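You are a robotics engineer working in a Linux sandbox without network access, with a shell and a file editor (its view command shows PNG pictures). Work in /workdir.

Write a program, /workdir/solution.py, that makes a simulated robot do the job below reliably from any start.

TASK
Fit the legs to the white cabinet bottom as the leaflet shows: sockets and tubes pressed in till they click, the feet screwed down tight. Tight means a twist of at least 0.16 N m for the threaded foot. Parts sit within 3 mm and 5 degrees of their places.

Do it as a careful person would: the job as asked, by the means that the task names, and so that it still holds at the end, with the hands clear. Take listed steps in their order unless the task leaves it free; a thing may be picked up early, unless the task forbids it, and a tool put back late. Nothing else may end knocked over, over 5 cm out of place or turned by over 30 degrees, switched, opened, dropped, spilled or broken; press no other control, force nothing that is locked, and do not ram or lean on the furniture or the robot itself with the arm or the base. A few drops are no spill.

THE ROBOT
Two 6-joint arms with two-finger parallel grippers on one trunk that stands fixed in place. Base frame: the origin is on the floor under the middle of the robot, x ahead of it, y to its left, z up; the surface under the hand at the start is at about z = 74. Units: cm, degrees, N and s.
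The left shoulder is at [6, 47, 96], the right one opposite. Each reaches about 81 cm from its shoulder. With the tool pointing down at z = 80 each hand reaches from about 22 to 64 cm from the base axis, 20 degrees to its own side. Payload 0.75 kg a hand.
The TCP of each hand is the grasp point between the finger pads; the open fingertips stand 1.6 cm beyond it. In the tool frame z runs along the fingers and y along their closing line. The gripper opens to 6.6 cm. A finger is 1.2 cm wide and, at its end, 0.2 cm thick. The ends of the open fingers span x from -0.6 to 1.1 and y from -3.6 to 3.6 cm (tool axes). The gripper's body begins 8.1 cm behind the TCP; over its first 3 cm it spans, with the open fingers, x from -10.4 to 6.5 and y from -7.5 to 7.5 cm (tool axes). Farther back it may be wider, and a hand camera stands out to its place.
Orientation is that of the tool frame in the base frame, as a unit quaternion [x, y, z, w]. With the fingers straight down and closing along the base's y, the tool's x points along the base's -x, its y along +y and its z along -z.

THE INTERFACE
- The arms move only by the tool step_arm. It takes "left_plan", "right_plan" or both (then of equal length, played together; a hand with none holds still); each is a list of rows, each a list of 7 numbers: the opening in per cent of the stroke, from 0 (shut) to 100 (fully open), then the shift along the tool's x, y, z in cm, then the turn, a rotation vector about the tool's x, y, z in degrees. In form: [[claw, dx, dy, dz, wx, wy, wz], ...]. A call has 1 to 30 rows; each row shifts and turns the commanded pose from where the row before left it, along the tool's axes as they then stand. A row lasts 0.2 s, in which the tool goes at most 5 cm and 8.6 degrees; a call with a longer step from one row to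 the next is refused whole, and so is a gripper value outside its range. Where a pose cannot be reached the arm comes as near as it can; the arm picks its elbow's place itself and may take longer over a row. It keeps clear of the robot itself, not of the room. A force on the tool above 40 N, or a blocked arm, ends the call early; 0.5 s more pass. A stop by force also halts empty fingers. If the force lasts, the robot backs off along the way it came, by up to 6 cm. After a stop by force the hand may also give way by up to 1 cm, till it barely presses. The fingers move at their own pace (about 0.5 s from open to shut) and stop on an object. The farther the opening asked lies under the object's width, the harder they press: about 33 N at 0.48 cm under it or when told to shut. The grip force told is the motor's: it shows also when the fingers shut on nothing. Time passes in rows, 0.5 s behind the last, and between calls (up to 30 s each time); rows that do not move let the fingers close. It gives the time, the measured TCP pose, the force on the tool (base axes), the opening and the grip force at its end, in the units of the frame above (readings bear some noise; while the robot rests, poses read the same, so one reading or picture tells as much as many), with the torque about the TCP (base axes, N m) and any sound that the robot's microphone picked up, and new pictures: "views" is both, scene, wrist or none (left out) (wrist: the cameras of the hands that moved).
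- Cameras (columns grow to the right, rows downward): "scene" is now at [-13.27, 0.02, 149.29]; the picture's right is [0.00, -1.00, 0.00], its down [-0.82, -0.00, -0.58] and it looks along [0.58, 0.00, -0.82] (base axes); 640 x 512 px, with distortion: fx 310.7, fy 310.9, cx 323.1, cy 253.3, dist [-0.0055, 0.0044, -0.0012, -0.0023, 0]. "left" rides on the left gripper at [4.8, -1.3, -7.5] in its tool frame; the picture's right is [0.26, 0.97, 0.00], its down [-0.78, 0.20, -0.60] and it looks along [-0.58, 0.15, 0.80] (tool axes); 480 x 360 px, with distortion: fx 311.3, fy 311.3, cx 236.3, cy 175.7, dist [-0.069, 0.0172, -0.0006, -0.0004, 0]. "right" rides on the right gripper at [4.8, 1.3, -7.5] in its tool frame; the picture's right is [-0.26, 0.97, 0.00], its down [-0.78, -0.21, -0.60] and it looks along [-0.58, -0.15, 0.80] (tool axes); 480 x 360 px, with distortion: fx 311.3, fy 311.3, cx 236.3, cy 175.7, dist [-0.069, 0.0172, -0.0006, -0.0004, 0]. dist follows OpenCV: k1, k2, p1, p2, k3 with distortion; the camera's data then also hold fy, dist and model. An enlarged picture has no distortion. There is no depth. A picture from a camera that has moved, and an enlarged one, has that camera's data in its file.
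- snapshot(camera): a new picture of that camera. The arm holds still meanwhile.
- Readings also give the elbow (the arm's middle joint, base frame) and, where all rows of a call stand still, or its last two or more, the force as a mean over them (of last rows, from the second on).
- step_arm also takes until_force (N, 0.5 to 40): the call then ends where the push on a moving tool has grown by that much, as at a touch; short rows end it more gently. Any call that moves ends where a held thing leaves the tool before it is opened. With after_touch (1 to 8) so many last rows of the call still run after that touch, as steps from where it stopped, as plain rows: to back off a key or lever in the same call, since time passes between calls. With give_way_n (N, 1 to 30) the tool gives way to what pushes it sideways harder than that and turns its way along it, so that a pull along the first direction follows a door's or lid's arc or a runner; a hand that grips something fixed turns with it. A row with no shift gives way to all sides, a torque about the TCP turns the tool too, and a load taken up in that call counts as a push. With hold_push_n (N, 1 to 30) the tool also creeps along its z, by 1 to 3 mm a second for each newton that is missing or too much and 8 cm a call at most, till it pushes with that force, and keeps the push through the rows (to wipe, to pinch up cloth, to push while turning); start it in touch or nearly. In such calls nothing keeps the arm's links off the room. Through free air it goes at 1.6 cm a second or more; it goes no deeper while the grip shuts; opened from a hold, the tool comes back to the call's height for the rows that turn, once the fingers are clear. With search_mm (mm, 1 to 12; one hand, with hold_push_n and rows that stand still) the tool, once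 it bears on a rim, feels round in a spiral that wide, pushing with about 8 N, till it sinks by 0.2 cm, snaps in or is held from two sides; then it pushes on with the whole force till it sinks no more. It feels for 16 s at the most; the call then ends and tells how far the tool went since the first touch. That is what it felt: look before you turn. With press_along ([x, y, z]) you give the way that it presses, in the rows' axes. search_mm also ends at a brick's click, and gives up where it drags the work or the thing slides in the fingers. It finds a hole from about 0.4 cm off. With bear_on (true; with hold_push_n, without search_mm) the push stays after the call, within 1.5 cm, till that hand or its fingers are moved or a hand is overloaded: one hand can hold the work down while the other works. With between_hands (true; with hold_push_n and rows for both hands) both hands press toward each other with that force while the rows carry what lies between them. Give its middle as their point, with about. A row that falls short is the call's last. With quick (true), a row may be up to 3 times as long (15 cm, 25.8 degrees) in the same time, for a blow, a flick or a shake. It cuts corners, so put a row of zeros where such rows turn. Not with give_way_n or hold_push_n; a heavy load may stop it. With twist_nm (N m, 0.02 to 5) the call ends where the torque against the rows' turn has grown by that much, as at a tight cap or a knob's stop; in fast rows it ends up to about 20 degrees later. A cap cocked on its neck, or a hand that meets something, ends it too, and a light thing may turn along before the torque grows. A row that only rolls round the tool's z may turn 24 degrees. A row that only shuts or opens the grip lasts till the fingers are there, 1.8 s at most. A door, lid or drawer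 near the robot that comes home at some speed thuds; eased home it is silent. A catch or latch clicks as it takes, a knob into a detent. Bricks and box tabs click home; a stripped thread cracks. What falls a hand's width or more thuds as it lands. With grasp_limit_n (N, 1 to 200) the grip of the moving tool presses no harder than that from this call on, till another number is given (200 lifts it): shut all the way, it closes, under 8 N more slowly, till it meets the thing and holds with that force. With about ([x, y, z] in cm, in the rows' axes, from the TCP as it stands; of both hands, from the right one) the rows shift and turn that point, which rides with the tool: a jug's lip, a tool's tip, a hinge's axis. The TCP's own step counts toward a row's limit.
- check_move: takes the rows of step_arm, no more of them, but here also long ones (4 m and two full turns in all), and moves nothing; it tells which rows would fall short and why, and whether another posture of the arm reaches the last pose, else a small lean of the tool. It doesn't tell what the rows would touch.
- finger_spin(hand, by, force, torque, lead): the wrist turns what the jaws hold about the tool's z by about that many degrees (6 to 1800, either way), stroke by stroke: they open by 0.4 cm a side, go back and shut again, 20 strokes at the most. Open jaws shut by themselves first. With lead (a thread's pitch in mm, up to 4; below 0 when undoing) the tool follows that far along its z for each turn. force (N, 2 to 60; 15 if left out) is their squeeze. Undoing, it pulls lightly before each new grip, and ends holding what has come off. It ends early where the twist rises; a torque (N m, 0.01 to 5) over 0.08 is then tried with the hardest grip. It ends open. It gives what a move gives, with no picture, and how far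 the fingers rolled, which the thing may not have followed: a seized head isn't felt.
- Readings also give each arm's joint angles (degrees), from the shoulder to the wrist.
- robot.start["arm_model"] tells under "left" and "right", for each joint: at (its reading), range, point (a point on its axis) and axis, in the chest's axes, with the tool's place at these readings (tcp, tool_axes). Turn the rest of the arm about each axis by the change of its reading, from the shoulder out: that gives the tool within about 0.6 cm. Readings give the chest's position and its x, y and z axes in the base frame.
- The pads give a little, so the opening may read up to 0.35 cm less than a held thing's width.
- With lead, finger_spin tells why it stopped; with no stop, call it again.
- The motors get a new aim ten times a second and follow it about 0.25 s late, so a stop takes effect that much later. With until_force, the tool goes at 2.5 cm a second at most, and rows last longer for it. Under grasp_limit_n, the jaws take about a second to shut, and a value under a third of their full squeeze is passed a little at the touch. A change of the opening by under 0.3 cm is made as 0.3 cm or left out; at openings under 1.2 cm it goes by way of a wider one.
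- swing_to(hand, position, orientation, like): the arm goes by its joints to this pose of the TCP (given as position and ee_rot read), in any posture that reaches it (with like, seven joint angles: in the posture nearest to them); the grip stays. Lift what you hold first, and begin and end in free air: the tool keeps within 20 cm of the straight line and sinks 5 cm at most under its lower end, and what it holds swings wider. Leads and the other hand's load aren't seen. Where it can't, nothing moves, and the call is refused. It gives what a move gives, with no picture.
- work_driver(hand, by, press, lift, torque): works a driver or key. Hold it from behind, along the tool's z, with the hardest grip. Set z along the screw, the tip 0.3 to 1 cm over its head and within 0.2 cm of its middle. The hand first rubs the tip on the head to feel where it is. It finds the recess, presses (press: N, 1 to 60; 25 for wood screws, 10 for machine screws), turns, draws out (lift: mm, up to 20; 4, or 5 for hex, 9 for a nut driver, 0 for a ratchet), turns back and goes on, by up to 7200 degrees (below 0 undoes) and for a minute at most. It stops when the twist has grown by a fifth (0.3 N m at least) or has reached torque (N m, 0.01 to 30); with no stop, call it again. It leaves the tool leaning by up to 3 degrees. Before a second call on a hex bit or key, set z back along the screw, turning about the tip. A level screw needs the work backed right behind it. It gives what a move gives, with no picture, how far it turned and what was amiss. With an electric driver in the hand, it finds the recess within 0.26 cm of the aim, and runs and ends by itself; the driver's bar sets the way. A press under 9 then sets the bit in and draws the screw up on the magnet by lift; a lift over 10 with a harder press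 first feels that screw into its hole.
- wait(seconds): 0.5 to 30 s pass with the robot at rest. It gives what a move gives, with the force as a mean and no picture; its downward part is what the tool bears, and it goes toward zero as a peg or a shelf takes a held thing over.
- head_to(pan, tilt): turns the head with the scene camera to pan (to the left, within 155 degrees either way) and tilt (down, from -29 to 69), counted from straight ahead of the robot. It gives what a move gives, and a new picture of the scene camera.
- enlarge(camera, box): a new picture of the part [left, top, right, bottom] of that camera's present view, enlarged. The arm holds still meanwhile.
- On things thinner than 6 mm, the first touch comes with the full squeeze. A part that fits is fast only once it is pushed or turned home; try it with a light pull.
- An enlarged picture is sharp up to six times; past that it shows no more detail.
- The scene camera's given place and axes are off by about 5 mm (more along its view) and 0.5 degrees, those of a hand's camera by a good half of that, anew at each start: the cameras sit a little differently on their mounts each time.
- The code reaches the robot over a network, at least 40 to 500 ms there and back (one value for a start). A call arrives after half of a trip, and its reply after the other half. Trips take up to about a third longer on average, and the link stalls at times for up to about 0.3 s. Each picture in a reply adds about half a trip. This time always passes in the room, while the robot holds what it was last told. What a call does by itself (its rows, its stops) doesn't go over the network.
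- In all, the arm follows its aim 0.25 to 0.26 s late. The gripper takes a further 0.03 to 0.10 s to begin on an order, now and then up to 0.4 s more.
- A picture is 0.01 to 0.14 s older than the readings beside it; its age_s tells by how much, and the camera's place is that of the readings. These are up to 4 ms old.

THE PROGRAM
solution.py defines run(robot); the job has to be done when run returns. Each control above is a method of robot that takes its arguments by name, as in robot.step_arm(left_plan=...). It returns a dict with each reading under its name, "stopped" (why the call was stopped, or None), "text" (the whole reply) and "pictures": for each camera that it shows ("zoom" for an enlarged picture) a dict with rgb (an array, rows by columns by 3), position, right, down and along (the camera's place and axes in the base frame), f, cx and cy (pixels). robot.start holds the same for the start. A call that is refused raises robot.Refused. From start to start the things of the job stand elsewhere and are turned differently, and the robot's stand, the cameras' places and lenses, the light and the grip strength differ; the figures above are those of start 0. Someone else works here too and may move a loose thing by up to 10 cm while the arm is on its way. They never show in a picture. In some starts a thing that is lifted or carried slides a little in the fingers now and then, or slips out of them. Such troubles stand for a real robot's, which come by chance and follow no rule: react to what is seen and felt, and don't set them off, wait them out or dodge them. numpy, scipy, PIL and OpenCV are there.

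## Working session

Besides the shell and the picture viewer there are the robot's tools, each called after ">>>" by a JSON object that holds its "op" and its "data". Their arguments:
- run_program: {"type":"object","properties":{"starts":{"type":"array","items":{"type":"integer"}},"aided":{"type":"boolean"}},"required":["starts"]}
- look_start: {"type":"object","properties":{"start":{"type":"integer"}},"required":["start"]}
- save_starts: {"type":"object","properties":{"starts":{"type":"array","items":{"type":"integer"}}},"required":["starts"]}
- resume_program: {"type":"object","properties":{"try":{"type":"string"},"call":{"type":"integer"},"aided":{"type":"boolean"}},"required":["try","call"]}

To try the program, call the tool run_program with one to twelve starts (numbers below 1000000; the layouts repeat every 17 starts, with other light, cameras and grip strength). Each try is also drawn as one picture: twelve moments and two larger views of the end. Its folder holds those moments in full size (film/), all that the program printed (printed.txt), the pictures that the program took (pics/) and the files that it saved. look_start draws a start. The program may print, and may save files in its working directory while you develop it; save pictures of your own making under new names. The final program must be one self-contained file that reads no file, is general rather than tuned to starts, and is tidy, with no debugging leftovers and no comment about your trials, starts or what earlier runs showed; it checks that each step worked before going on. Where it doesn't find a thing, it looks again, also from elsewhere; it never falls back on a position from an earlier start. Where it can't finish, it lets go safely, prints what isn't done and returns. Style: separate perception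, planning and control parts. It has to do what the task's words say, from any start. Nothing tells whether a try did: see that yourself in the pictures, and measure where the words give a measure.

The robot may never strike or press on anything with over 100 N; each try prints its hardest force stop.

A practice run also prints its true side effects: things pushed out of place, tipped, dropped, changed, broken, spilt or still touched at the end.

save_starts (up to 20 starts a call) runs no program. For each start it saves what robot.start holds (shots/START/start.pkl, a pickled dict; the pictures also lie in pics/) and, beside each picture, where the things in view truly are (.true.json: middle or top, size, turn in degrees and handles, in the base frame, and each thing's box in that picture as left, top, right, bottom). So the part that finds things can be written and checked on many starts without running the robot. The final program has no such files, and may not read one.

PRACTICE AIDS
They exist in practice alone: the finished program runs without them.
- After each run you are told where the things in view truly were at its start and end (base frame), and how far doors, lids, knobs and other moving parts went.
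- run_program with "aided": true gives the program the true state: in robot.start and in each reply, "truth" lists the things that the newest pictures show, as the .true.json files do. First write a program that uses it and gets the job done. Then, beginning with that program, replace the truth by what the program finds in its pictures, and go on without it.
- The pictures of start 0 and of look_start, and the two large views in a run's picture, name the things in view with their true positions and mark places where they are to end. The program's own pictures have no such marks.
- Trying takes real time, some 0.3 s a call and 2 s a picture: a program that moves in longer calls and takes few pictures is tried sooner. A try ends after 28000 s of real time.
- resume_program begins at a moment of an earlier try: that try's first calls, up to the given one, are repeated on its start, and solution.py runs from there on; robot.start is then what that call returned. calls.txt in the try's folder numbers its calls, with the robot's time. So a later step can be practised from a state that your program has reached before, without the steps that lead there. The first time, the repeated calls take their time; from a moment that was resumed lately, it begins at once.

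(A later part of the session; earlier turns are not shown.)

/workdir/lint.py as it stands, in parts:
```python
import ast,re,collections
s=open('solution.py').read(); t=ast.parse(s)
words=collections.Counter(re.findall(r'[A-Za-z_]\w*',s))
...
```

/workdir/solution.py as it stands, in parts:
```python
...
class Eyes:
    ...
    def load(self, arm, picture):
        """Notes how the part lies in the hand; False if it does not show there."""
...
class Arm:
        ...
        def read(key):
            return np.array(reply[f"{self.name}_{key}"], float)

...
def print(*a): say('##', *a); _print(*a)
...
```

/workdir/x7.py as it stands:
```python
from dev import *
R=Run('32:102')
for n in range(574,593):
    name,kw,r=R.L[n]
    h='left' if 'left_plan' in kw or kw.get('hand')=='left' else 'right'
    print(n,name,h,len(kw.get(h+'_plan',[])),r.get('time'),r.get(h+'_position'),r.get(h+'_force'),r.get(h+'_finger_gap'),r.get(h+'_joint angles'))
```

```bash
cd /workdir; grep -n -B14 -A12 "^ 5[89][0-9].*panel is not\|^ 58[0-9].*stroke" runs/032_start102/dev.txt | cut -c1-200 | head -80; python3 x7.py; cat src/50_arm.py
```

```text
352- 562    986      down [0.11 0.02 1.91] bias [-0.09 -0.04 -0.18]
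353- 563    988      down [0.03 0.   1.82] bias [-0.1  -0.04 -0.22]
354- 564    989      down [-0.14 -0.02  1.4 ] bias [-0.02 -0.03 -0.08]
355- 564    989    near [-0.14 -0.02  1.4 ]
356- 565    990    probe [0.01 0.06 1.24] F [-2.1 -2.   8.4]
357- 565    990    in [0.01 0.06 1.24] F [-2.1 -2.   8.4]
358- 566    991    panel 0.75 moved [-0.01 -0.01 -0.   -0.    0.   -0.02]
359- 574   1007    panel 0.72 moved [ 0.    0.04  0.04  0.07  0.14 -0.05]
360- 574   1007    height 0.68 miss [-0.02 -0.01  1.19] tilt 1.0 upright True
361- 578   1024    turn 0-61 miss [-0.02 -0.05 -0.45  0.21  0.23 -0.02] torque [0.03 0.12 0.1 ] F [ 9.7  8.4 -4.9] gap 4.9
362- 578   1024    stroke 305 total 305
363- 583   1036    panel 0.72 moved [-0.05 -0.05  0.03  0.01  0.04 -0.19]
364- 583   1036    height 0.68 miss [-0.02  0.    0.84] tilt 0.8 upright True
365- 587   1052    turn 0-61 miss [ 0.31 -0.45 -0.38 -0.16  0.13 -0.31] torque [ 0.29 -0.14  0.07] F [ 9.9  6.4 -6.4] gap 4.85
366: 587   1052    stroke 305 total 610
367- 592   1064    panel 0.28 moved [ 0.44 -0.29  0.09  0.04  0.08  4.27]
368: 592   1064 ## the panel is not where it was seen
369- 599   1076    slab 1.83 moved [-1.88 -2.83 -0.02  0.04 -0.09 16.63]
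370- 604   1090    panel 0.73 moved [ 0.   -0.03  0.01  0.06  0.05  0.  ]
371- 604   1090    height 0.71 miss [-0.01 -0.06 -0.04] tilt 0.5 upright True
372- 606   1094    at grasp [ 0.01  0.04  0.05  0.19  0.18 -0.15] F [0.1 2.8 4.5]
373- 607   1095    goal [ 2.   -1.47 -0.02 -0.06 -0.05 -8.  ]
374- 608   1096    slide [-0.23  0.34 -0.    0.12 -0.08  2.84] F [4.6 9.2 2. ]
375- 610   1098    panel 0.66 moved [-0.01  0.01 -0.    0.03 -0.07  1.52]
376- 611   1100    slide [-0.47  0.46 -0.01  0.25 -0.14  3.08] F [ 4.3 11.5 -3.9]
377- 613   1102    panel 0.68 moved [ 0.01 -0.02  0.01  0.06 -0.03  2.44]
378- 613   1102    goal [ 1.41 -1.02 -0.05 -0.16  0.06 -5.39]
379- 614   1103    slide [-0.41  0.37 -0.01  0.03  0.1   3.43] F [ 4.7 11.6 -2.3]
380- 616   1105    panel 0.67 moved [ 0.03 -0.02 -0.   -0.15 -0.02  1.05]
574 step_arm right 1 1006.8 [47.37, -9.27, 90.03] [3.3, 2.7, -0.4] 6.54 [41.8, 48.5, 0.0, 44.2, 1.5, 88.4, -150.9]
575 step_arm right 5 1008.9 [47.6, -9.28, 87.02] [2.6, 1.7, 3.9] 6.54 [41.7, 49.8, 0.0, 47.6, 1.4, 83.6, -151.1]
576 step_arm right 6 1011.8 [47.53, -9.32, 86.68] [-8.6, -5.4, 1.6] 4.9 [41.7, 49.8, 0.0, 48.1, 1.5, 83.2, -151.1]
577 step_arm right 30 1018.4 [47.83, -9.25, 86.49] [12.2, 10.1, 7.4] 4.9 [41.4, 51.0, 0.0, 46.3, 2.0, 84.0, 21.7]
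578 step_arm right 22 1023.6 [47.62, -9.48, 86.36] [9.7, 8.4, -4.9] 4.9 [41.4, 49.6, 0.0, 49.1, 1.9, 82.1, 153.6]
579 step_arm right 3 1025.1 [47.62, -9.46, 86.43] [5.5, 3.3, -4.1] 6.6 [41.4, 49.6, 0.0, 49.1, 1.8, 82.2, 154.1]
580 step_arm right 30 1031.7 [47.64, -9.1, 87.84] [16.5, 14.7, 0.1] 6.6 [41.9, 49.8, 0.0, 46.0, 1.3, 85.1, -73.4]
581 step_arm right 10 1034.3 [47.47, -9.2, 87.94] [13.3, 12.0, 0.7] 6.6 [41.9, 49.1, 0.0, 47.2, 1.4, 84.6, -151.0]
582 swing_to right 0 1035.2 [47.47, -9.21, 87.89] [2.3, 2.9, 0.0] 6.6 [41.8, 49.0, 0.0, 47.3, 1.4, 84.5, -151.1]
583 step_arm right 1 1036.0 [47.47, -9.21, 87.9] [2.5, 1.5, -0.7] 6.6 [41.8, 49.0, 0.0, 47.3, 1.4, 84.5, -151.1]
584 step_arm right 2 1037.5 [47.3, -9.25, 86.8] [2.4, 2.4, 3.2] 6.6 [41.8, 49.3, 0.0, 49.0, 1.6, 82.8, -150.6]
585 step_arm right 6 1040.6 [47.37, -9.36, 86.59] [4.4, 4.1, 6.8] 4.85 [41.7, 49.3, 0.0, 49.2, 1.6, 82.5, -150.4]
586 step_arm right 30 1047.2 [48.37, -9.73, 86.22] [13.5, 8.6, 6.4] 4.85 [40.9, 51.3, 0.0, 46.3, 1.3, 83.7, 28.3]
587 step_arm right 21 1052.0 [47.91, -9.92, 86.1] [9.9, 6.4, -6.4] 4.85 [40.9, 49.7, 0.0, 49.5, 1.6, 81.9, 153.7]
588 step_arm right 3 1053.5 [47.61, -9.6, 86.44] [2.6, 2.1, -3.8] 6.6 [41.3, 49.0, 0.0, 50.2, 1.7, 81.4, 154.1]
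589 step_arm right 30 1060.1 [47.57, -9.03, 87.48] [16.3, 14.0, 0.3] 6.6 [41.9, 49.7, 0.0, 46.8, 1.5, 84.3, -73.3]
590 step_arm right 10 1062.7 [47.4, -9.2, 87.56] [11.3, 10.2, -0.5] 6.6 [41.8, 49.1, 0.0, 47.9, 1.6, 83.9, -150.8]
591 swing_to right 0 1063.6 [47.4, -9.23, 87.51] [4.6, 3.9, -0.8] 6.6 [41.8, 49.0, 0.0, 48.0, 1.6, 83.8, -151.0]
592 step_arm right 1 1064.4 [47.4, -9.23, 87.52] [3.7, 3.2, 0.1] 6.6 [41.8, 49.0, 0.0, 48.0, 1.6, 83.8, -151.0]
# ======================================================================================
# Control: one arm
# ======================================================================================

STIFFNESS = np.array([43, 265, 227, 10, 37, 10.4])      # of the joints, N m a radian


class Setback(Exception):
    """A step did not work, and the table has to be looked at again."""


def lag(q, way):
    """How far the motors' aim stands from joints that have come to rest moving that way (-1 to 1)."""
    a = np.radians(q)
    upper, fore = np.sin(a[1] + 0.196), np.sin(a[1] + a[2])
    hand = fore * np.cos(a[4]) + np.cos(a[1] + a[2]) * np.sin(a[4]) * np.cos(a[3])
    rising = np.array([0.16, -0.43 * upper, 0.11, 0.23, 0.23 - 0.22 * hand, 0.28])
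    falling = np.array([-0.17, -0.27 - 1.54 * upper - 1.33 * fore - 0.29 * hand, -0.82, -0.18,
                        -0.25 - 0.13 * hand, -0.21])
    return (rising + falling) / 2 + way * (rising - falling) / 2


class Arm:
    """One arm. `q` is what its joints read, `aim` is what its motors have been told, and `load` is the part
    that it holds, in the tool's frame."""

    def __init__(self, robot, name):
        self.robot, self.name = robot, name
        start = robot.start
        self.kin = Kinematics(start["arm_model"][name], np.array(start["chest position"]))
        self.opening, self.load = STROKE, None
        self.clicked = self.popped = False      # what has been heard
        self.adrift = True      # whether the aim is known only roughly
        self.reply = self.note(start)
        self.cal = Calibration(self.kin, inverse(self.told) @ Picture.of(start["pictures"][name]).camera)
        self.aim = self.q + lag(self.q, 0)

    def note(self, reply):
        def read(key):
            return np.array(reply[f"{self.name}_{key}"], float)

        self.told = pose(Rotation.from_quat(read("ee_rot")).as_matrix(), read("position"))
        self.force, self.torque, self.gap = read("force"), read("wrist_torque"), float(read("finger_gap"))
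        coarse = read("joint angles")[[0, 1, 3, 4, 5, 6]]
        slopes = self.kin.jacobian(coarse) * np.r_[[np.pi / 180] * 3, [1] * 3][:, None]
        weights = 1 / np.r_[[0.01] * 3, [0.04] * 3]
        self.q = coarse + np.linalg.lstsq(np.vstack([slopes * weights[:, None], np.eye(6) / 0.03]),
                                          np.r_[offset(self.kin.tool(coarse), self.told) * weights, np.zeros(6)],
                                          rcond=None)[0]
        self.clicked |= any(word in str(reply.get("heard")) for word in ("snap", "click"))
        self.popped |= "pop" in str(reply.get("heard"))
        if reply.get("heard") or reply.get("stopped"): say("   !", reply.get("heard"), reply.get("stopped"))  #DEV
        return reply

    @property
    def tool(self):
        return self.cal.tool(self.q)

    @property
    def carried(self):
        return part(self.load.kind, self.tool @ self.load.pose)

    def grips(self, kind):
        return abs(self.gap - kind.width) < 0.6

    def send(self, aims, opening=None, **options):
        """Plays these aims, one a row; tells why the call was stopped, if it was."""
        self.opening = self.opening if opening is None else opening
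        claw = float(np.clip(100 * self.opening / STROKE, 0, 100))
        aims = self.divided(aims)
        for k in range(0, len(aims), 30):
            poses = self.kin.tool(np.vstack([self.aim, aims[k:k + 30]]))
            steps = inverse(poses[:-1]) @ poses[1:]
            rows = [[claw, *step[:3, 3].tolist(), *rotvec_of(step).tolist()] for step in steps]
            self.reply = self.note(self.robot.step_arm(**{f"{self.name}_plan": rows}, **options))
            if self.reply["stopped"]:
                self.aim, self.adrift = self.q.copy(), True
                return self.reply["stopped"]
            if any(key.startswith(f"{self.name} hand out of reach") for key in self.reply):
                self.aim, self.adrift = self.q + lag(self.q, 0), True
                return "it cannot take that pose"
            self.aim = aims[k:k + 30][-1]
        return None

    def divided(self, aims):
        """The aims with more of them wherever a step is too long for one row."""
        aims = np.vstack([self.aim, aims])
        poses = self.kin.tool(aims)
        steps = inverse(poses[:-1]) @ poses[1:]
        parts = (np.maximum(length(steps[:, :3, 3]) / 4.5, length(rotvec_of(steps)) / 8.0)).astype(int) + 1
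        return np.vstack([np.linspace(a, b, n + 1)[1:] for a, b, n in zip(aims, aims[1:], parts)])

    def look(self):
        self.send([self.aim], views="wrist")
        picture = Picture.of(self.reply["pictures"][self.name])
        picture.camera = self.cal.camera(self.q)
        return picture

    def anchor(self):
        """In free air: gives the motors their aim outright, where a stop has left it uncertain."""
        aim = self.q + lag(self.q, 0)
        T = self.kin.tool(aim)
        self.note(self.robot.swing_to(hand=self.name, position=T[:3, 3].tolist(),
                                      orientation=Rotation.from_matrix(T[:3, :3]).as_quat().tolist(),
                                      like=np.insert(aim, 2, 0).tolist()))
        self.aim, self.adrift = aim, False

    def check_reach(self, postures):
        if not np.isfinite(postures).all():
            raise Setback(f"a pose is out of the {self.name} arm's reach")

    def follow(self, path, opening=None, pace=1.0, **options):
        """Goes through these joint postures, leading each joint by what its friction needs."""
        path = np.vstack([self.q, path])
        self.check_reach(path)
        poses = self.kin.tool(path)
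        steps = inverse(poses[:-1]) @ poses[1:]
        cost = np.max([length(steps[:, :3, 3]) / 2.5, length(rotvec_of(steps)) / 6.0,
                       np.abs(np.diff(path, axis=0)).max(1) / 10.0], axis=0) / pace
        along = np.r_[0, np.cumsum(cost + 1e-6)]
        marks = np.linspace(0, along[-1], int(along[-1]) + 2)
        path = np.array([np.interp(marks, along, joint) for joint in path.T]).T
        middle = lag(self.q, 0)
        way = ((self.aim - self.q - middle) / (lag(self.q, 1) - middle)).clip(-1, 1)
        aims = []
        for before, q in zip(path, path[1:]):
            way = (way + (q - before) / 0.15).clip(-1, 1)
            if not aims:
                taut = self.q + lag(self.q, way)
                aims += list(np.linspace(self.aim, taut, int(np.abs(taut - self.aim).max() / 1.3) + 1)[1:])
            aims.append(q + lag(q, way))
        return self.send(aims, opening, **options)

    def line(self, T, **options):
        """Moves the tool straight to this pose, or as far toward it as the arm goes."""
        d = offset(self.tool, T)
        n = int(max(length(d[:3]) / 0.5, length(d[3:]) / 4)) + 1
        path = [self.q]
        for k in range(1, n + 1):
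            q = self.cal.joints(nudge(self.tool, d * k / n))
            if not (np.abs(q - path[-1]).max() < 20 and np.all((q > self.kin.low) & (q < self.kin.high))):
                break
            path.append(q)
        return self.follow(path[1:] or path, **options)

    def grip(self, opening, **options):
        return self.send([self.aim] * 3, opening, **options)

    def lead(self, point, push, twist=0.0):
        """How far beyond the joints the aim must lie for the tool to push down at this point and twist clockwise."""
        slopes = self.kin.jacobian(self.q + self.cal.x[:6], apply(inverse(self.cal.foot()), point))
        return -np.degrees((slopes[2] * push / 100 + slopes[5] * twist) / STIFFNESS)

    def slack(self, motion):
        """The aim at which the arm, where it stands, is just about to begin this motion of the tool."""
        way = (self.cal.joints(nudge(self.tool, np.array(motion, float))) - self.q) / 0.15
        return self.q + lag(self.q, np.nan_to_num(way).clip(-1, 1))
```

```bash
cd /workdir; cp solution.py old/solution_dev16_033.py; cat > mkx.py <<'E'
"""experiment programs for the moment before the jolt"""
import sys,pickle
L=pickle.load(open('runs/033_start118/log.pkl','rb'))
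calls={n:(L[n][0],L[n][1]) for n in range(528,537)}
body=open(sys.argv[1]).read()
open('solution.py','w').write('import numpy as np, time\nCALLS='+repr(calls)+'''
def tell(tag,r):
    print(tag,r["time"],r["right_position"],r["right_force"],r["right_wrist_torque"],r["right_finger_gap"],r["right_finger_force"],r["right_joint angles"],r.get("heard"),r.get("stopped"))
    for t in r.get("truth") or []:
        if "board" not in t["name"] and "leaflet" not in t["name"]: print("     ",{k:v for k,v in t.items() if k!="box"})
'''+body)
E
cat > e1.txt <<'E'
def run(robot):
    name,kw=CALLS[531]
    tell("start",robot.start)
    r=robot.step_arm(**kw,views="both"); tell(531,r)
    r=robot.snapshot(camera="scene"); 
E
python3 mkx.py e1.txt; python3 -c "
exec(open('solution.py').read()); print(CALLS[531][1].keys(), len(CALLS[531][1]['right_plan'])); print(np.round(CALLS[531][1]['right_plan'],2))"
```

```text
dict_keys(['right_plan']) 20
[[ 0.   -0.04  0.05 -0.35 -0.32 -0.22  5.88]
 [ 0.   -0.03  0.06 -0.38 -0.35 -0.19  5.88]
 [ 0.   -0.01  0.02 -0.18 -0.18 -0.07  5.88]
 [ 0.    0.   -0.02  0.01  0.   -0.    5.89]
 [ 0.    0.   -0.02  0.01  0.   -0.    5.89]
 [ 0.    0.   -0.02  0.01  0.   -0.    5.89]
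 [ 0.    0.   -0.02  0.01  0.   -0.    5.89]
 [ 0.    0.   -0.02  0.01  0.   -0.    5.89]
 [ 0.    0.   -0.02  0.01  0.    0.    5.89]
 [ 0.    0.01 -0.02  0.01  0.    0.    5.88]
 [ 0.    0.01 -0.02  0.01  0.    0.    5.88]
 [ 0.    0.01 -0.03  0.01  0.    0.    5.88]
 [ 0.    0.01 -0.03  0.01  0.    0.    5.88]
 [ 0.    0.01 -0.03  0.01  0.    0.    5.88]
 [ 0.    0.01 -0.03  0.01  0.    0.    5.87]
 [ 0.    0.01 -0.04  0.01  0.    0.    5.87]
 [ 0.    0.01 -0.04  0.01  0.    0.    5.87]
 [ 0.    0.01 -0.04  0.01  0.   -0.    5.87]
 [ 0.    0.01 -0.04  0.01  0.   -0.    5.87]
 [ 0.    0.01 -0.04  0.01  0.   -0.    5.87]]
```

>>> {"op": "resume_program", "data": {"try": "033_start118", "call": 530, "aided": true}}

```text
start 118: the program ran to its end; ended at 1039 s after 2 calls; force stops 0; side effects: legs panel is still touched; legs foot3 is still touched; picture: runs/034_start118/film.png
truly, at the start (base frame, cm): drilled cabinet bottom middle [50.5, 5.3, 74.9], turned 177.0 degrees; leg socket middle [57.6, 48.2, 76.0], turned -166.0 degrees; leg socket middle [47.5, 27.6, 77.4], turned -76.0 degrees; leg socket middle [31.5, 43.4, 75.8], turned -87.0 degrees; leg socket middle [61.3, 22.5, 75.8], turned -149.0 degrees; leg tube middle [54.0, 39.0, 78.9], turned -76.0 degrees; leg tube middle [44.5, -11.8, 75.8], turned 78.0 degrees; leg tube middle [42.2, 44.8, 75.8], turned -4.0 degrees; leg tube middle [57.0, -29.0, 78.9], turned -91.0 degrees; threaded foot middle [48.4, -37.0, 75.5], turned 20.0 degrees; threaded foot middle [57.6, -19.6, 76.6], turned -152.0 degrees; threaded foot middle [39.7, -19.0, 76.6], turned -91.0 degrees; threaded foot middle [40.9, -37.2, 75.8], turned 136.0 degrees; foot board middle [48.6, -24.3, 75.3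], turned -91.0 degrees; socket board middle [46.8, 32.6, 75.3], turned -76.0 degrees
truly, at the end (base frame, cm): drilled cabinet bottom middle [31.6, -0.3, 81.4], turned -155.0 degrees; leg socket middle [21.2, 1.1, 87.2], turned -154.0 degrees; leg socket middle [42.9, -3.3, 78.5], turned -155.0 degrees; leg socket middle [37.4, 8.8, 86.7], turned 25.0 degrees; leg socket middle [26.6, -11.0, 79.0], turned -155.0 degrees; leg tube middle [38.3, 7.1, 89.9], turned -85.0 degrees; leg tube middle [43.8, -5.0, 81.7], turned -87.0 degrees; leg tube middle [22.1, -0.6, 90.4], turned 17.0 degrees; leg tube middle [27.6, -12.7, 82.2], turned -12.0 degrees; threaded foot middle [48.4, -37.0, 75.5], turned 20.0 degrees; threaded foot middle [57.6, -19.6, 76.6], turned -152.0 degrees; threaded foot middle [39.7, -19.0, 76.6], turned -91.0 degrees; threaded foot middle [44.9, -7.1, 85.5], turned 35.0 degrees; foot board middle [48.6, -24.3, 75.3], turned -91.0 degrees; leaflet middle [78.3, -0.9, 87.3], turned -84.0 degrees; socket board middle [46.8, 32.7, 75.3], turned -76.0 degrees
0, 'foot_top_z': [74.0, 77.0]}
      {'name': 'threaded foot', 'centre': [57.6, -19.6, 76.6], 'size': [4.9, 4.9, 3.0], 'yaw': -152.0, 'tilt': 0, 'foot_top_z': [75.1, 78.2]}
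      {'name': 'threaded foot', 'centre': [39.7, -19.0, 76.6], 'size': [4.9, 4.9, 3.0], 'yaw': -91.0, 'tilt': 0, 'foot_top_z': [75.1, 78.2]}
      {'name': 'threaded foot', 'centre': [44.7, -6.3, 84.9], 'size': [4.9, 4.9, 3.0], 'yaw': 111.0, 'tilt': 0, 'foot_top_z': [83.4, 86.5]}
531 1038.2 [44.69, -5.81, 87.15] [-5.7, -6.2, -2.6] [0.09, -0.02, 0.04] 4.66 11.7 [46.1, 46.3, 0.0, 54.0, 2.0, 76.3, 132.2] None stopped in row 14 (right hand): the held thing left the tool; the commanded pose is now the measured one
      {'name': 'drilled cabinet bottom', 'centre': [31.6, -0.3, 81.5], 'size': [28.0, 24.0, 1.8], 'yaw': -155.0, 'tilt': 32, 'foot_top_z': [74.0, 88.9]}
      {'name': 'leg socket', 'centre': [21.1, 1.1, 87.2], 'size': [7.0, 4.6, 3.9], 'yaw': -154.0, 'tilt': 32, 'foot_top_z': [84.3, 90.2]}
      {'name': 'leg socket', 'centre': [42.9, -3.3, 78.5], 'size': [7.0, 4.6, 3.9], 'yaw': -154.0, 'tilt': 32, 'foot_top_z': [75.6, 81.5]}
      {'name': 'leg socket', 'centre': [37.4, 8.8, 86.7], 'size': [7.0, 4.6, 3.9], 'yaw': 25.0, 'tilt': 32, 'foot_top_z': [83.8, 89.7]}
      {'name': 'leg socket', 'centre': [26.6, -11.0, 79.0], 'size': [7.0, 4.6, 3.9], 'yaw': -154.0, 'tilt': 32, 'foot_top_z': [76.0, 82.0]}
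      {'name': 'leg tube', 'centre': [38.3, 7.1, 89.9], 'size': [3.8, 3.8, 8.0], 'yaw': -85.0, 'tilt': 32, 'foot_top_z': [85.3, 94.6]}
      {'name': 'leg tube', 'centre': [43.8, -5.0, 81.7], 'size': [3.8, 3.8, 8.0], 'yaw': -87.0, 'tilt': 32, 'foot_top_z': [77.0, 86.4]}
      {'name': 'leg tube', 'centre': [22.1, -0.6, 90.4], 'size': [3.8, 3.8, 8.0], 'yaw': 17.0, 'tilt': 32, 'foot_top_z': [85.8, 95.0]}
      {'name': 'leg tube', 'centre': [27.5, -12.7, 82.2], 'size': [3.8, 3.8, 8.0], 'yaw': -12.0, 'tilt': 32, 'foot_top_z': [77.4, 87.0]}
      {'name': 'threaded foot', 'centre': [48.4, -37.0, 75.5], 'size': [4.9, 4.9, 3.0], 'yaw': 20.0, 'tilt': 0, 'foot_top_z': [74.0, 77.0]}
      {'name': 'threaded foot', 'centre': [57.6, -19.6, 76.6], 'size': [4.9, 4.9, 3.0], 'yaw': -152.0, 'tilt': 0, 'foot_top_z': [75.1, 78.2]}
      {'name': 'threaded foot', 'centre': [39.7, -19.0, 76.6], 'size': [4.9, 4.9, 3.0], 'yaw': -91.0, 'tilt': 0, 'foot_top_z': [75.1, 78.2]}
      {'name': 'threaded foot', 'centre': [44.9, -7.1, 85.5], 'size': [4.9, 4.9, 3.0], 'yaw': 35.0, 'tilt': 32, 'foot_top_z': [82.8, 88.3]}
```

```bash
cd /workdir; ls runs | tail -3; ls runs/034_start118 runs/034_start118/pics; cut -c1-230 runs/034_start118/printed.txt; tail -5 runs/034_start118/calls.txt
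```

```text
033_start115
033_start118
034_start118
runs/034_start118:
calls.txt
film
film.png
pics
printed.txt
solution.py

runs/034_start118/pics:
584_right.json
584_right.png
584_scene.json
584_scene.png
585_scene.json
585_scene.png
start 1034.2 [44.65, -5.77, 86.38] [12.6, 13.6, 2.9] [-0.27, 0.26, 0.11] 4.85 8.3 [46.1, 47.8, 0.0, 52.7, 2.2, 77.3, 52.0] None None
      {'name': 'drilled cabinet bottom', 'centre': [36.1, 2.0, 74.9], 'size': [28.0, 24.0, 1.8], 'yaw': 177.0, 'tilt': 0, 'foot_top_z': [74.0, 75.8]}
      {'name': 'leg socket', 'centre': [27.5, 10.2, 76.6], 'size': [7.0, 4.6, 3.9], 'yaw': 178.0, 'tilt': 0, 'foot_top_z': [74.6, 78.5]}
      {'name': 'leg socket', 'centre': [44.7, -6.3, 76.6], 'size': [7.0, 4.6, 3.9], 'yaw': 177.0, 'tilt': 0, 'foot_top_z': [74.6, 78.5]}
      {'name': 'leg socket', 'centre': [45.5, 9.3, 76.6], 'size': [7.0, 4.6, 3.9], 'yaw': -4.0, 'tilt': 0, 'foot_top_z': [74.6, 78.5]}
      {'name': 'leg socket', 'centre': [26.7, -5.3, 76.6], 'size': [7.0, 4.6, 3.9], 'yaw': 177.0, 'tilt': 0, 'foot_top_z': [74.6, 78.5]}
      {'name': 'leg tube', 'centre': [45.5, 9.3, 80.3], 'size': [3.8, 3.8, 8.0], 'yaw': -110.0, 'tilt': 0, 'foot_top_z': [76.3, 84.3]}
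      {'name': 'leg tube', 'centre': [44.7, -6.3, 80.3], 'size': [3.8, 3.8, 8.0], 'yaw': -112.0, 'tilt': 0, 'foot_top_z': [76.3, 84.3]}
      {'name': 'leg tube', 'centre': [27.5, 10.2, 80.3], 'size': [3.8, 3.8, 8.0], 'yaw': -13.0, 'tilt': 0, 'foot_top_z': [76.3, 84.3]}
      {'name': 'leg tube', 'centre': [26.7, -5.3, 80.3], 'size': [3.8, 3.8, 8.0], 'yaw': -45.0, 'tilt': 0, 'foot_top_z': [76.3, 84.3]}
      {'name': 'threaded foot', 'centre': [48.4, -37.0, 75.5], 'size': [4.9, 4.9, 3.0], 'yaw': 20.0, 'tilt': 0, 'foot_top_z': [74.0, 77.0]}
      {'name': 'threaded foot', 'centre': [57.6, -19.6, 76.6], 'size': [4.9, 4.9, 3.0], 'yaw': -152.0, 'tilt': 0, 'foot_top_z': [75.1, 78.2]}
      {'name': 'threaded foot', 'centre': [39.7, -19.0, 76.6], 'size': [4.9, 4.9, 3.0], 'yaw': -91.0, 'tilt': 0, 'foot_top_z': [75.1, 78.2]}
      {'name': 'threaded foot', 'centre': [44.7, -6.3, 84.9], 'size': [4.9, 4.9, 3.0], 'yaw': 111.0, 'tilt': 0, 'foot_top_z': [83.4, 86.5]}
531 1038.2 [44.69, -5.81, 87.15] [-5.7, -6.2, -2.6] [0.09, -0.02, 0.04] 4.66 11.7 [46.1, 46.3, 0.0, 54.0, 2.0, 76.3, 132.2] None stopped in row 14 (right hand): the held thing left the tool; the commanded pose is now the measured 
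      {'name': 'drilled cabinet bottom', 'centre': [31.6, -0.3, 81.5], 'size': [28.0, 24.0, 1.8], 'yaw': -155.0, 'tilt': 32, 'foot_top_z': [74.0, 88.9]}
      {'name': 'leg socket', 'centre': [21.1, 1.1, 87.2], 'size': [7.0, 4.6, 3.9], 'yaw': -154.0, 'tilt': 32, 'foot_top_z': [84.3, 90.2]}
      {'name': 'leg socket', 'centre': [42.9, -3.3, 78.5], 'size': [7.0, 4.6, 3.9], 'yaw': -154.0, 'tilt': 32, 'foot_top_z': [75.6, 81.5]}
      {'name': 'leg socket', 'centre': [37.4, 8.8, 86.7], 'size': [7.0, 4.6, 3.9], 'yaw': 25.0, 'tilt': 32, 'foot_top_z': [83.8, 89.7]}
      {'name': 'leg socket', 'centre': [26.6, -11.0, 79.0], 'size': [7.0, 4.6, 3.9], 'yaw': -154.0, 'tilt': 32, 'foot_top_z': [76.0, 82.0]}
      {'name': 'leg tube', 'centre': [38.3, 7.1, 89.9], 'size': [3.8, 3.8, 8.0], 'yaw': -85.0, 'tilt': 32, 'foot_top_z': [85.3, 94.6]}
      {'name': 'leg tube', 'centre': [43.8, -5.0, 81.7], 'size': [3.8, 3.8, 8.0], 'yaw': -87.0, 'tilt': 32, 'foot_top_z': [77.0, 86.4]}
      {'name': 'leg tube', 'centre': [22.1, -0.6, 90.4], 'size': [3.8, 3.8, 8.0], 'yaw': 17.0, 'tilt': 32, 'foot_top_z': [85.8, 95.0]}
      {'name': 'leg tube', 'centre': [27.5, -12.7, 82.2], 'size': [3.8, 3.8, 8.0], 'yaw': -12.0, 'tilt': 32, 'foot_top_z': [77.4, 87.0]}
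      {'name': 'threaded foot', 'centre': [48.4, -37.0, 75.5], 'size': [4.9, 4.9, 3.0], 'yaw': 20.0, 'tilt': 0, 'foot_top_z': [74.0, 77.0]}
      {'name': 'threaded foot', 'centre': [57.6, -19.6, 76.6], 'size': [4.9, 4.9, 3.0], 'yaw': -152.0, 'tilt': 0, 'foot_top_z': [75.1, 78.2]}
      {'name': 'threaded foot', 'centre': [39.7, -19.0, 76.6], 'size': [4.9, 4.9, 3.0], 'yaw': -91.0, 'tilt': 0, 'foot_top_z': [75.1, 78.2]}
      {'name': 'threaded foot', 'centre': [44.9, -7.1, 85.5], 'size': [4.9, 4.9, 3.0], 'yaw': 35.0, 'tilt': 32, 'foot_top_z': [82.8, 88.3]}
528 1024.2 s step_arm
529 1027.5 s step_arm
530 1034.2 s step_arm
531 1038.2 s step_arm
532 1038.7 s snapshot
```

View /workdir/runs/034_start118/film.png

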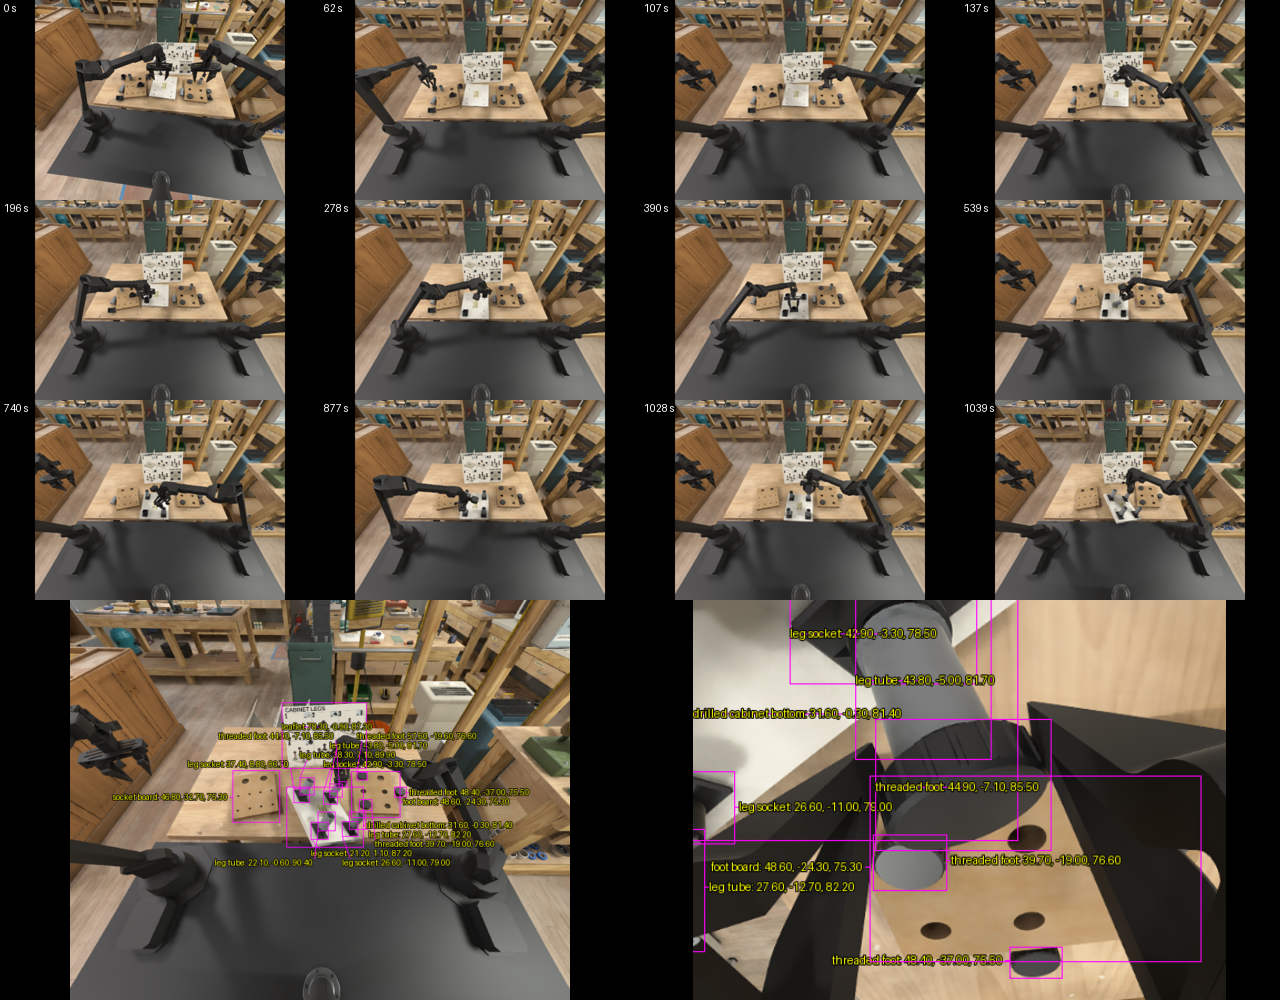

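```bash
cd /workdir; cat > mkx.py <<'E'
"""experiment programs for the moment before the jolt"""
import sys,pickle
L=pickle.load(open('runs/033_start118/log.pkl','rb'))
calls={n:(L[n][0],L[n][1]) for n in range(528,537)}
body=open(sys.argv[1]).read()
open('solution.py','w').write('import numpy as np, time\nCALLS='+repr(calls)+'''
def tell(tag,r):
    s=""
    for t in r.get("truth") or []:
        if "cabinet" in t["name"] or ("foot" in t["name"] and t["centre"][2]>80): s+=f" | {t['centre']} y{t['yaw']} t{t['tilt']}"
    print(tag,r["time"],r["right_position"],r["right_force"],r["right_wrist_torque"],r["right_finger_gap"],r["right_finger_force"],r["right_joint angles"][-1],r.get("heard"),(r.get("stopped") or "")[:60],s)
'''+body)
E
cat > e2.txt <<'E'
def run(robot):
    rows=CALLS[531][1]["right_plan"]
    tell("start",robot.start)
    tell("wait",robot.wait(seconds=5))
    for k in range(0,20,2):
        r=robot.step_arm(right_plan=rows[k:k+2],views="wrist"); tell(k+2,r)
        if r["stopped"]: break
E
python3 mkx.py e2.txt
```

```text
(no output)
```

>>> {"op": "resume_program", "data": {"try": "033_start118", "call": 530, "aided": true}}

```text
start 118: the program ran to its end; ended at 1053 s after 11 calls; force stops 0; side effects: legs foot3 is still touched; picture: runs/035_start118/film.png
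truly, at the start (base frame, cm): drilled cabinet bottom middle [50.5, 5.3, 74.9], turned 177.0 degrees; leg socket middle [57.6, 48.2, 76.0], turned -166.0 degrees; leg socket middle [47.5, 27.6, 77.4], turned -76.0 degrees; leg socket middle [31.5, 43.4, 75.8], turned -87.0 degrees; leg socket middle [61.3, 22.5, 75.8], turned -149.0 degrees; leg tube middle [54.0, 39.0, 78.9], turned -76.0 degrees; leg tube middle [44.5, -11.8, 75.8], turned 78.0 degrees; leg tube middle [42.2, 44.8, 75.8], turned -4.0 degrees; leg tube middle [57.0, -29.0, 78.9], turned -91.0 degrees; threaded foot middle [48.4, -37.0, 75.5], turned 20.0 degrees; threaded foot middle [57.6, -19.6, 76.6], turned -152.0 degrees; threaded foot middle [39.7, -19.0, 76.6], turned -91.0 degrees; threaded foot middle [40.9, -37.2, 75.8], turned 136.0 degrees; foot board middle [48.6, -24.3, 75.3], turned -91.0 degrees; socket board middle [46.8, 32.6, 75.3], turned -76.0 degrees
truly, at the end (base frame, cm): drilled cabinet bottom middle [36.2, 2.0, 74.9], turned 177.0 degrees; leg socket middle [27.6, 10.2, 76.6], turned 178.0 degrees; leg socket middle [44.7, -6.3, 76.6], turned 177.0 degrees; leg socket middle [45.5, 9.3, 76.6], turned -4.0 degrees; leg socket middle [26.8, -5.4, 76.6], turned 177.0 degrees; leg tube middle [45.5, 9.3, 80.3], turned -109.0 degrees; leg tube middle [44.7, -6.3, 80.3], turned -112.0 degrees; leg tube middle [27.6, 10.2, 80.3], turned -12.0 degrees; leg tube middle [26.8, -5.4, 80.3], turned -44.0 degrees; threaded foot middle [48.4, -37.0, 75.5], turned 20.0 degrees; threaded foot middle [57.6, -19.6, 76.6], turned -152.0 degrees; threaded foot middle [39.7, -19.0, 76.6], turned -91.0 degrees; threaded foot middle [44.7, -6.3, 84.8], turned -7.0 degrees; foot board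 middle [48.6, -24.3, 75.3], turned -91.0 degrees; leaflet middle [78.3, -0.9, 87.3], turned -84.0 degrees; socket board middle [46.8, 32.7, 75.3], turned -76.0 degrees
start 1034.2 [44.65, -5.77, 86.38] [12.6, 13.6, 2.9] [-0.27, 0.26, 0.11] 4.85 8.3 52.0 None   | [36.1, 2.0, 74.9] y177.0 t0 | [44.7, -6.3, 84.9] y111.0 t0
wait 1039.9 [44.62, -5.8, 86.39] [-2.9, -2.3, -5.7] [0.23, -0.13, 0.03] 4.85 8.9 52.3 None   | [36.1, 2.0, 74.9] y177.0 t0 | [44.7, -6.3, 84.9] y111.0 t0
2 1041.1 [44.64, -5.84, 86.39] [11.9, 13.5, 0.5] [-0.23, 0.25, 0.06] 4.85 8.3 63.6 None   | [36.1, 2.0, 74.9] y177.0 t0 | [44.7, -6.3, 84.9] y99.0 t0
4 1042.3 [44.61, -5.88, 86.38] [11.1, 11.8, -3.3] [-0.15, 0.19, 0.07] 4.85 8.1 75.6 None   | [36.1, 2.0, 74.9] y177.0 t0 | [44.7, -6.3, 84.9] y87.0 t0
6 1043.5 [44.59, -5.91, 86.36] [10.0, 10.4, -5.5] [-0.03, -0.04, 0.08] 4.85 8.9 87.0 None   | [36.1, 2.0, 74.9] y177.0 t0 | [44.7, -6.3, 84.9] y76.0 t0
8 1044.8 [44.57, -5.94, 86.35] [14.1, 15.2, 0.2] [-0.28, 0.35, 0.07] 4.85 8.4 99.0 None   | [36.1, 2.0, 74.9] y177.0 t0 | [44.7, -6.3, 84.9] y64.0 t0
10 1046.0 [44.55, -5.94, 86.34] [14.5, 14.7, -0.4] [-0.21, 0.38, 0.07] 4.85 8.5 111.0 None   | [36.1, 2.0, 74.9] y177.0 t0 | [44.7, -6.3, 84.9] y52.0 t0
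12 1047.2 [44.49, -5.98, 86.33] [13.2, 13.8, -2.3] [-0.22, 0.23, 0.09] 4.85 8.8 122.5 None   | [36.1, 2.0, 74.9] y177.0 t0 | [44.7, -6.3, 84.9] y41.0 t0
14 1048.4 [44.47, -5.96, 86.32] [12.6, 14.8, -0.7] [-0.19, 0.32, 0.07] 4.85 8.9 134.2 None   | [36.1, 2.0, 74.9] y177.0 t0 | [44.7, -6.3, 84.8] y29.0 t0
16 1049.9 [44.4, -5.98, 86.31] [5.1, 5.0, -4.9] [0.21, -0.15, 0.05] 4.85 8.8 146.2 None   | [36.2, 2.0, 74.9] y177.0 t0 | [44.7, -6.3, 84.8] y17.0 t0
18 1051.2 [44.38, -5.95, 86.31] [9.6, 10.2, -4.6] [-0.12, 0.23, 0.05] 4.85 8.3 157.9 None   | [36.2, 2.0, 74.9] y177.0 t0 | [44.8, -6.3, 84.8] y5.0 t0
20 1052.4 [44.31, -5.95, 86.3] [0.6, 1.5, -7.0] [0.09, -0.05, 0.09] 4.85 8.2 169.6 None   | [36.2, 2.0, 74.9] y177.0 t0 | [44.7, -6.3, 84.8] y-7.0 t0
```

```bash
cd /workdir; cat runs/035_start118/printed.txt | cut -c1-260
```

```text
start 1034.2 [44.65, -5.77, 86.38] [12.6, 13.6, 2.9] [-0.27, 0.26, 0.11] 4.85 8.3 52.0 None   | [36.1, 2.0, 74.9] y177.0 t0 | [44.7, -6.3, 84.9] y111.0 t0
wait 1039.9 [44.62, -5.8, 86.39] [-2.9, -2.3, -5.7] [0.23, -0.13, 0.03] 4.85 8.9 52.3 None   | [36.1, 2.0, 74.9] y177.0 t0 | [44.7, -6.3, 84.9] y111.0 t0
2 1041.1 [44.64, -5.84, 86.39] [11.9, 13.5, 0.5] [-0.23, 0.25, 0.06] 4.85 8.3 63.6 None   | [36.1, 2.0, 74.9] y177.0 t0 | [44.7, -6.3, 84.9] y99.0 t0
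4 1042.3 [44.61, -5.88, 86.38] [11.1, 11.8, -3.3] [-0.15, 0.19, 0.07] 4.85 8.1 75.6 None   | [36.1, 2.0, 74.9] y177.0 t0 | [44.7, -6.3, 84.9] y87.0 t0
6 1043.5 [44.59, -5.91, 86.36] [10.0, 10.4, -5.5] [-0.03, -0.04, 0.08] 4.85 8.9 87.0 None   | [36.1, 2.0, 74.9] y177.0 t0 | [44.7, -6.3, 84.9] y76.0 t0
8 1044.8 [44.57, -5.94, 86.35] [14.1, 15.2, 0.2] [-0.28, 0.35, 0.07] 4.85 8.4 99.0 None   | [36.1, 2.0, 74.9] y177.0 t0 | [44.7, -6.3, 84.9] y64.0 t0
10 1046.0 [44.55, -5.94, 86.34] [14.5, 14.7, -0.4] [-0.21, 0.38, 0.07] 4.85 8.5 111.0 None   | [36.1, 2.0, 74.9] y177.0 t0 | [44.7, -6.3, 84.9] y52.0 t0
12 1047.2 [44.49, -5.98, 86.33] [13.2, 13.8, -2.3] [-0.22, 0.23, 0.09] 4.85 8.8 122.5 None   | [36.1, 2.0, 74.9] y177.0 t0 | [44.7, -6.3, 84.9] y41.0 t0
14 1048.4 [44.47, -5.96, 86.32] [12.6, 14.8, -0.7] [-0.19, 0.32, 0.07] 4.85 8.9 134.2 None   | [36.1, 2.0, 74.9] y177.0 t0 | [44.7, -6.3, 84.8] y29.0 t0
16 1049.9 [44.4, -5.98, 86.31] [5.1, 5.0, -4.9] [0.21, -0.15, 0.05] 4.85 8.8 146.2 None   | [36.2, 2.0, 74.9] y177.0 t0 | [44.7, -6.3, 84.8] y17.0 t0
18 1051.2 [44.38, -5.95, 86.31] [9.6, 10.2, -4.6] [-0.12, 0.23, 0.05] 4.85 8.3 157.9 None   | [36.2, 2.0, 74.9] y177.0 t0 | [44.8, -6.3, 84.8] y5.0 t0
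20 1052.4 [44.31, -5.95, 86.3] [0.6, 1.5, -7.0] [0.09, -0.05, 0.09] 4.85 8.2 169.6 None   | [36.2, 2.0, 74.9] y177.0 t0 | [44.7, -6.3, 84.8] y-7.0 t0
```

```bash
cd /workdir; cat > e3.txt <<'E'
def run(robot):
    rows=CALLS[531][1]["right_plan"]
    tell("start",robot.start)
    tell("wait",robot.wait(seconds=5))
    r=robot.step_arm(right_plan=rows,views="wrist"); tell("fwd",r)
    if r["stopped"]: return
    for k in range(4):
        r=robot.step_arm(right_plan=[[0,0,0,0,0,0,-5.88]]*17); tell("back",r)
        if r["stopped"]: break
        r=robot.step_arm(right_plan=[[0,0,0,0,0,0,5.88]]*17,views="wrist"); tell("fwd",r)
        if r["stopped"]: break
E
python3 mkx.py e3.txt
```

```text
(no output)
```

>>> {"op": "resume_program", "data": {"try": "033_start118", "call": 530, "aided": true}}

```text
start 118: the program ran to its end; ended at 1078 s after 10 calls; force stops 0; side effects: legs foot3 is still touched; picture: runs/036_start118/film.png
truly, at the start (base frame, cm): drilled cabinet bottom middle [50.5, 5.3, 74.9], turned 177.0 degrees; leg socket middle [57.6, 48.2, 76.0], turned -166.0 degrees; leg socket middle [47.5, 27.6, 77.4], turned -76.0 degrees; leg socket middle [31.5, 43.4, 75.8], turned -87.0 degrees; leg socket middle [61.3, 22.5, 75.8], turned -149.0 degrees; leg tube middle [54.0, 39.0, 78.9], turned -76.0 degrees; leg tube middle [44.5, -11.8, 75.8], turned 78.0 degrees; leg tube middle [42.2, 44.8, 75.8], turned -4.0 degrees; leg tube middle [57.0, -29.0, 78.9], turned -91.0 degrees; threaded foot middle [48.4, -37.0, 75.5], turned 20.0 degrees; threaded foot middle [57.6, -19.6, 76.6], turned -152.0 degrees; threaded foot middle [39.7, -19.0, 76.6], turned -91.0 degrees; threaded foot middle [40.9, -37.2, 75.8], turned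 136.0 degrees; foot board middle [48.6, -24.3, 75.3], turned -91.0 degrees; socket board middle [46.8, 32.6, 75.3], turned -76.0 degrees
truly, at the end (base frame, cm): drilled cabinet bottom middle [33.5, -3.3, 75.0], turned -159.0 degrees; leg socket middle [22.3, 0.7, 76.5], turned -158.0 degrees; leg socket middle [44.7, -7.3, 76.8], turned -159.0 degrees; leg socket middle [39.1, 7.2, 76.7], turned 21.0 degrees; leg socket middle [27.9, -13.8, 76.6], turned -159.0 degrees; leg tube middle [39.1, 7.2, 80.5], turned -85.0 degrees; leg tube middle [44.7, -7.3, 80.6], turned -88.0 degrees; leg tube middle [22.3, 0.7, 80.3], turned 12.0 degrees; leg tube middle [27.9, -13.8, 80.4], turned -20.0 degrees; threaded foot middle [48.6, -38.5, 75.5], turned 20.0 degrees; threaded foot middle [57.8, -20.0, 76.6], turned -149.0 degrees; threaded foot middle [40.0, -20.3, 76.6], turned -91.0 degrees; threaded foot middle [44.6, -7.3, 85.0], turned -13.0 degrees; foot board middle [49.1, -25.2, 75.3], turned -89.0 degrees; leaflet middle [78.3, -0.9, 87.3], turned -84.0 degrees; socket board middle [46.8, 32.7, 75.3], turned -76.0 degrees
start 1034.2 [44.65, -5.77, 86.38] [12.6, 13.6, 2.9] [-0.27, 0.26, 0.11] 4.85 8.3 52.0 None   | [36.1, 2.0, 74.9] y177.0 t0 | [44.7, -6.3, 84.9] y111.0 t0
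wait 1039.9 [44.62, -5.8, 86.39] [-2.9, -2.3, -5.7] [0.23, -0.13, 0.03] 4.85 8.9 52.3 None   | [36.1, 2.0, 74.9] y177.0 t0 | [44.7, -6.3, 84.9] y111.0 t0
fwd 1044.7 [44.87, -6.34, 86.16] [15.0, 11.7, 0.2] [-0.13, 0.28, 0.09] 4.85 7.9 169.6 None   | [33.7, -3.3, 74.9] y-159.0 t0 | [44.9, -7.4, 84.8] y-13.0 t0
back 1048.9 [44.32, -6.07, 86.28] [-0.4, -0.4, -2.0] [0.1, -0.24, -0.03] 4.85 7.7 70.8 None   | [33.8, -3.1, 74.9] y-157.0 t0 | [45.1, -6.9, 84.9] y86.0 t0
fwd 1053.1 [44.66, -6.34, 86.48] [3.1, -0.8, -0.6] [-0.05, 0.1, 0.06] 4.85 8.5 169.8 None   | [33.6, -3.3, 75.0] y-159.0 t1 | [44.7, -7.4, 85.1] y-13.0 t1
back 1057.3 [44.25, -5.88, 86.48] [1.3, 2.5, -0.4] [0.02, -0.08, -0.04] 4.85 7.9 70.9 None   | [33.8, -3.0, 75.0] y-157.0 t0 | [45.1, -6.7, 85.0] y86.0 t1
fwd 1061.4 [44.61, -6.18, 86.62] [1.7, -1.8, 0.0] [-0.02, 0.09, 0.09] 4.85 7.9 169.8 None   | [33.6, -3.3, 75.1] y-159.0 t1 | [44.6, -7.2, 85.2] y-13.0 t1
back 1065.7 [44.24, -5.85, 86.51] [-1.6, -0.5, -0.4] [0.14, -0.18, -0.08] 4.85 8.3 70.8 None   | [33.8, -3.0, 75.0] y-157.0 t0 | [45.0, -6.7, 85.0] y86.0 t0
fwd 1069.9 [44.66, -6.22, 86.61] [2.1, 0.4, -0.2] [0.28, 0.06, 0.05] 4.85 8.5 169.8 None   | [33.6, -3.3, 75.0] y-159.0 t1 | [44.6, -7.2, 85.1] y-13.0 t1
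back 1074.1 [44.23, -5.82, 86.54] [11.4, 11.3, -0.1] [-0.24, 0.28, -0.04] 4.85 8.5 71.1 None   | [33.8, -3.0, 75.0] y-157.0 t0 | [45.0, -6.6, 85.0] y86.0 t0
fwd 1078.2 [44.64, -6.3, 86.57] [2.7, -0.1, 0.4] [-0.08, 0.17, 0.06] 4.85 7.9 169.9 None   | [33.5, -3.3, 75.0] y-159.0 t1 | [44.6, -7.3, 85.0] y-13.0 t1
```

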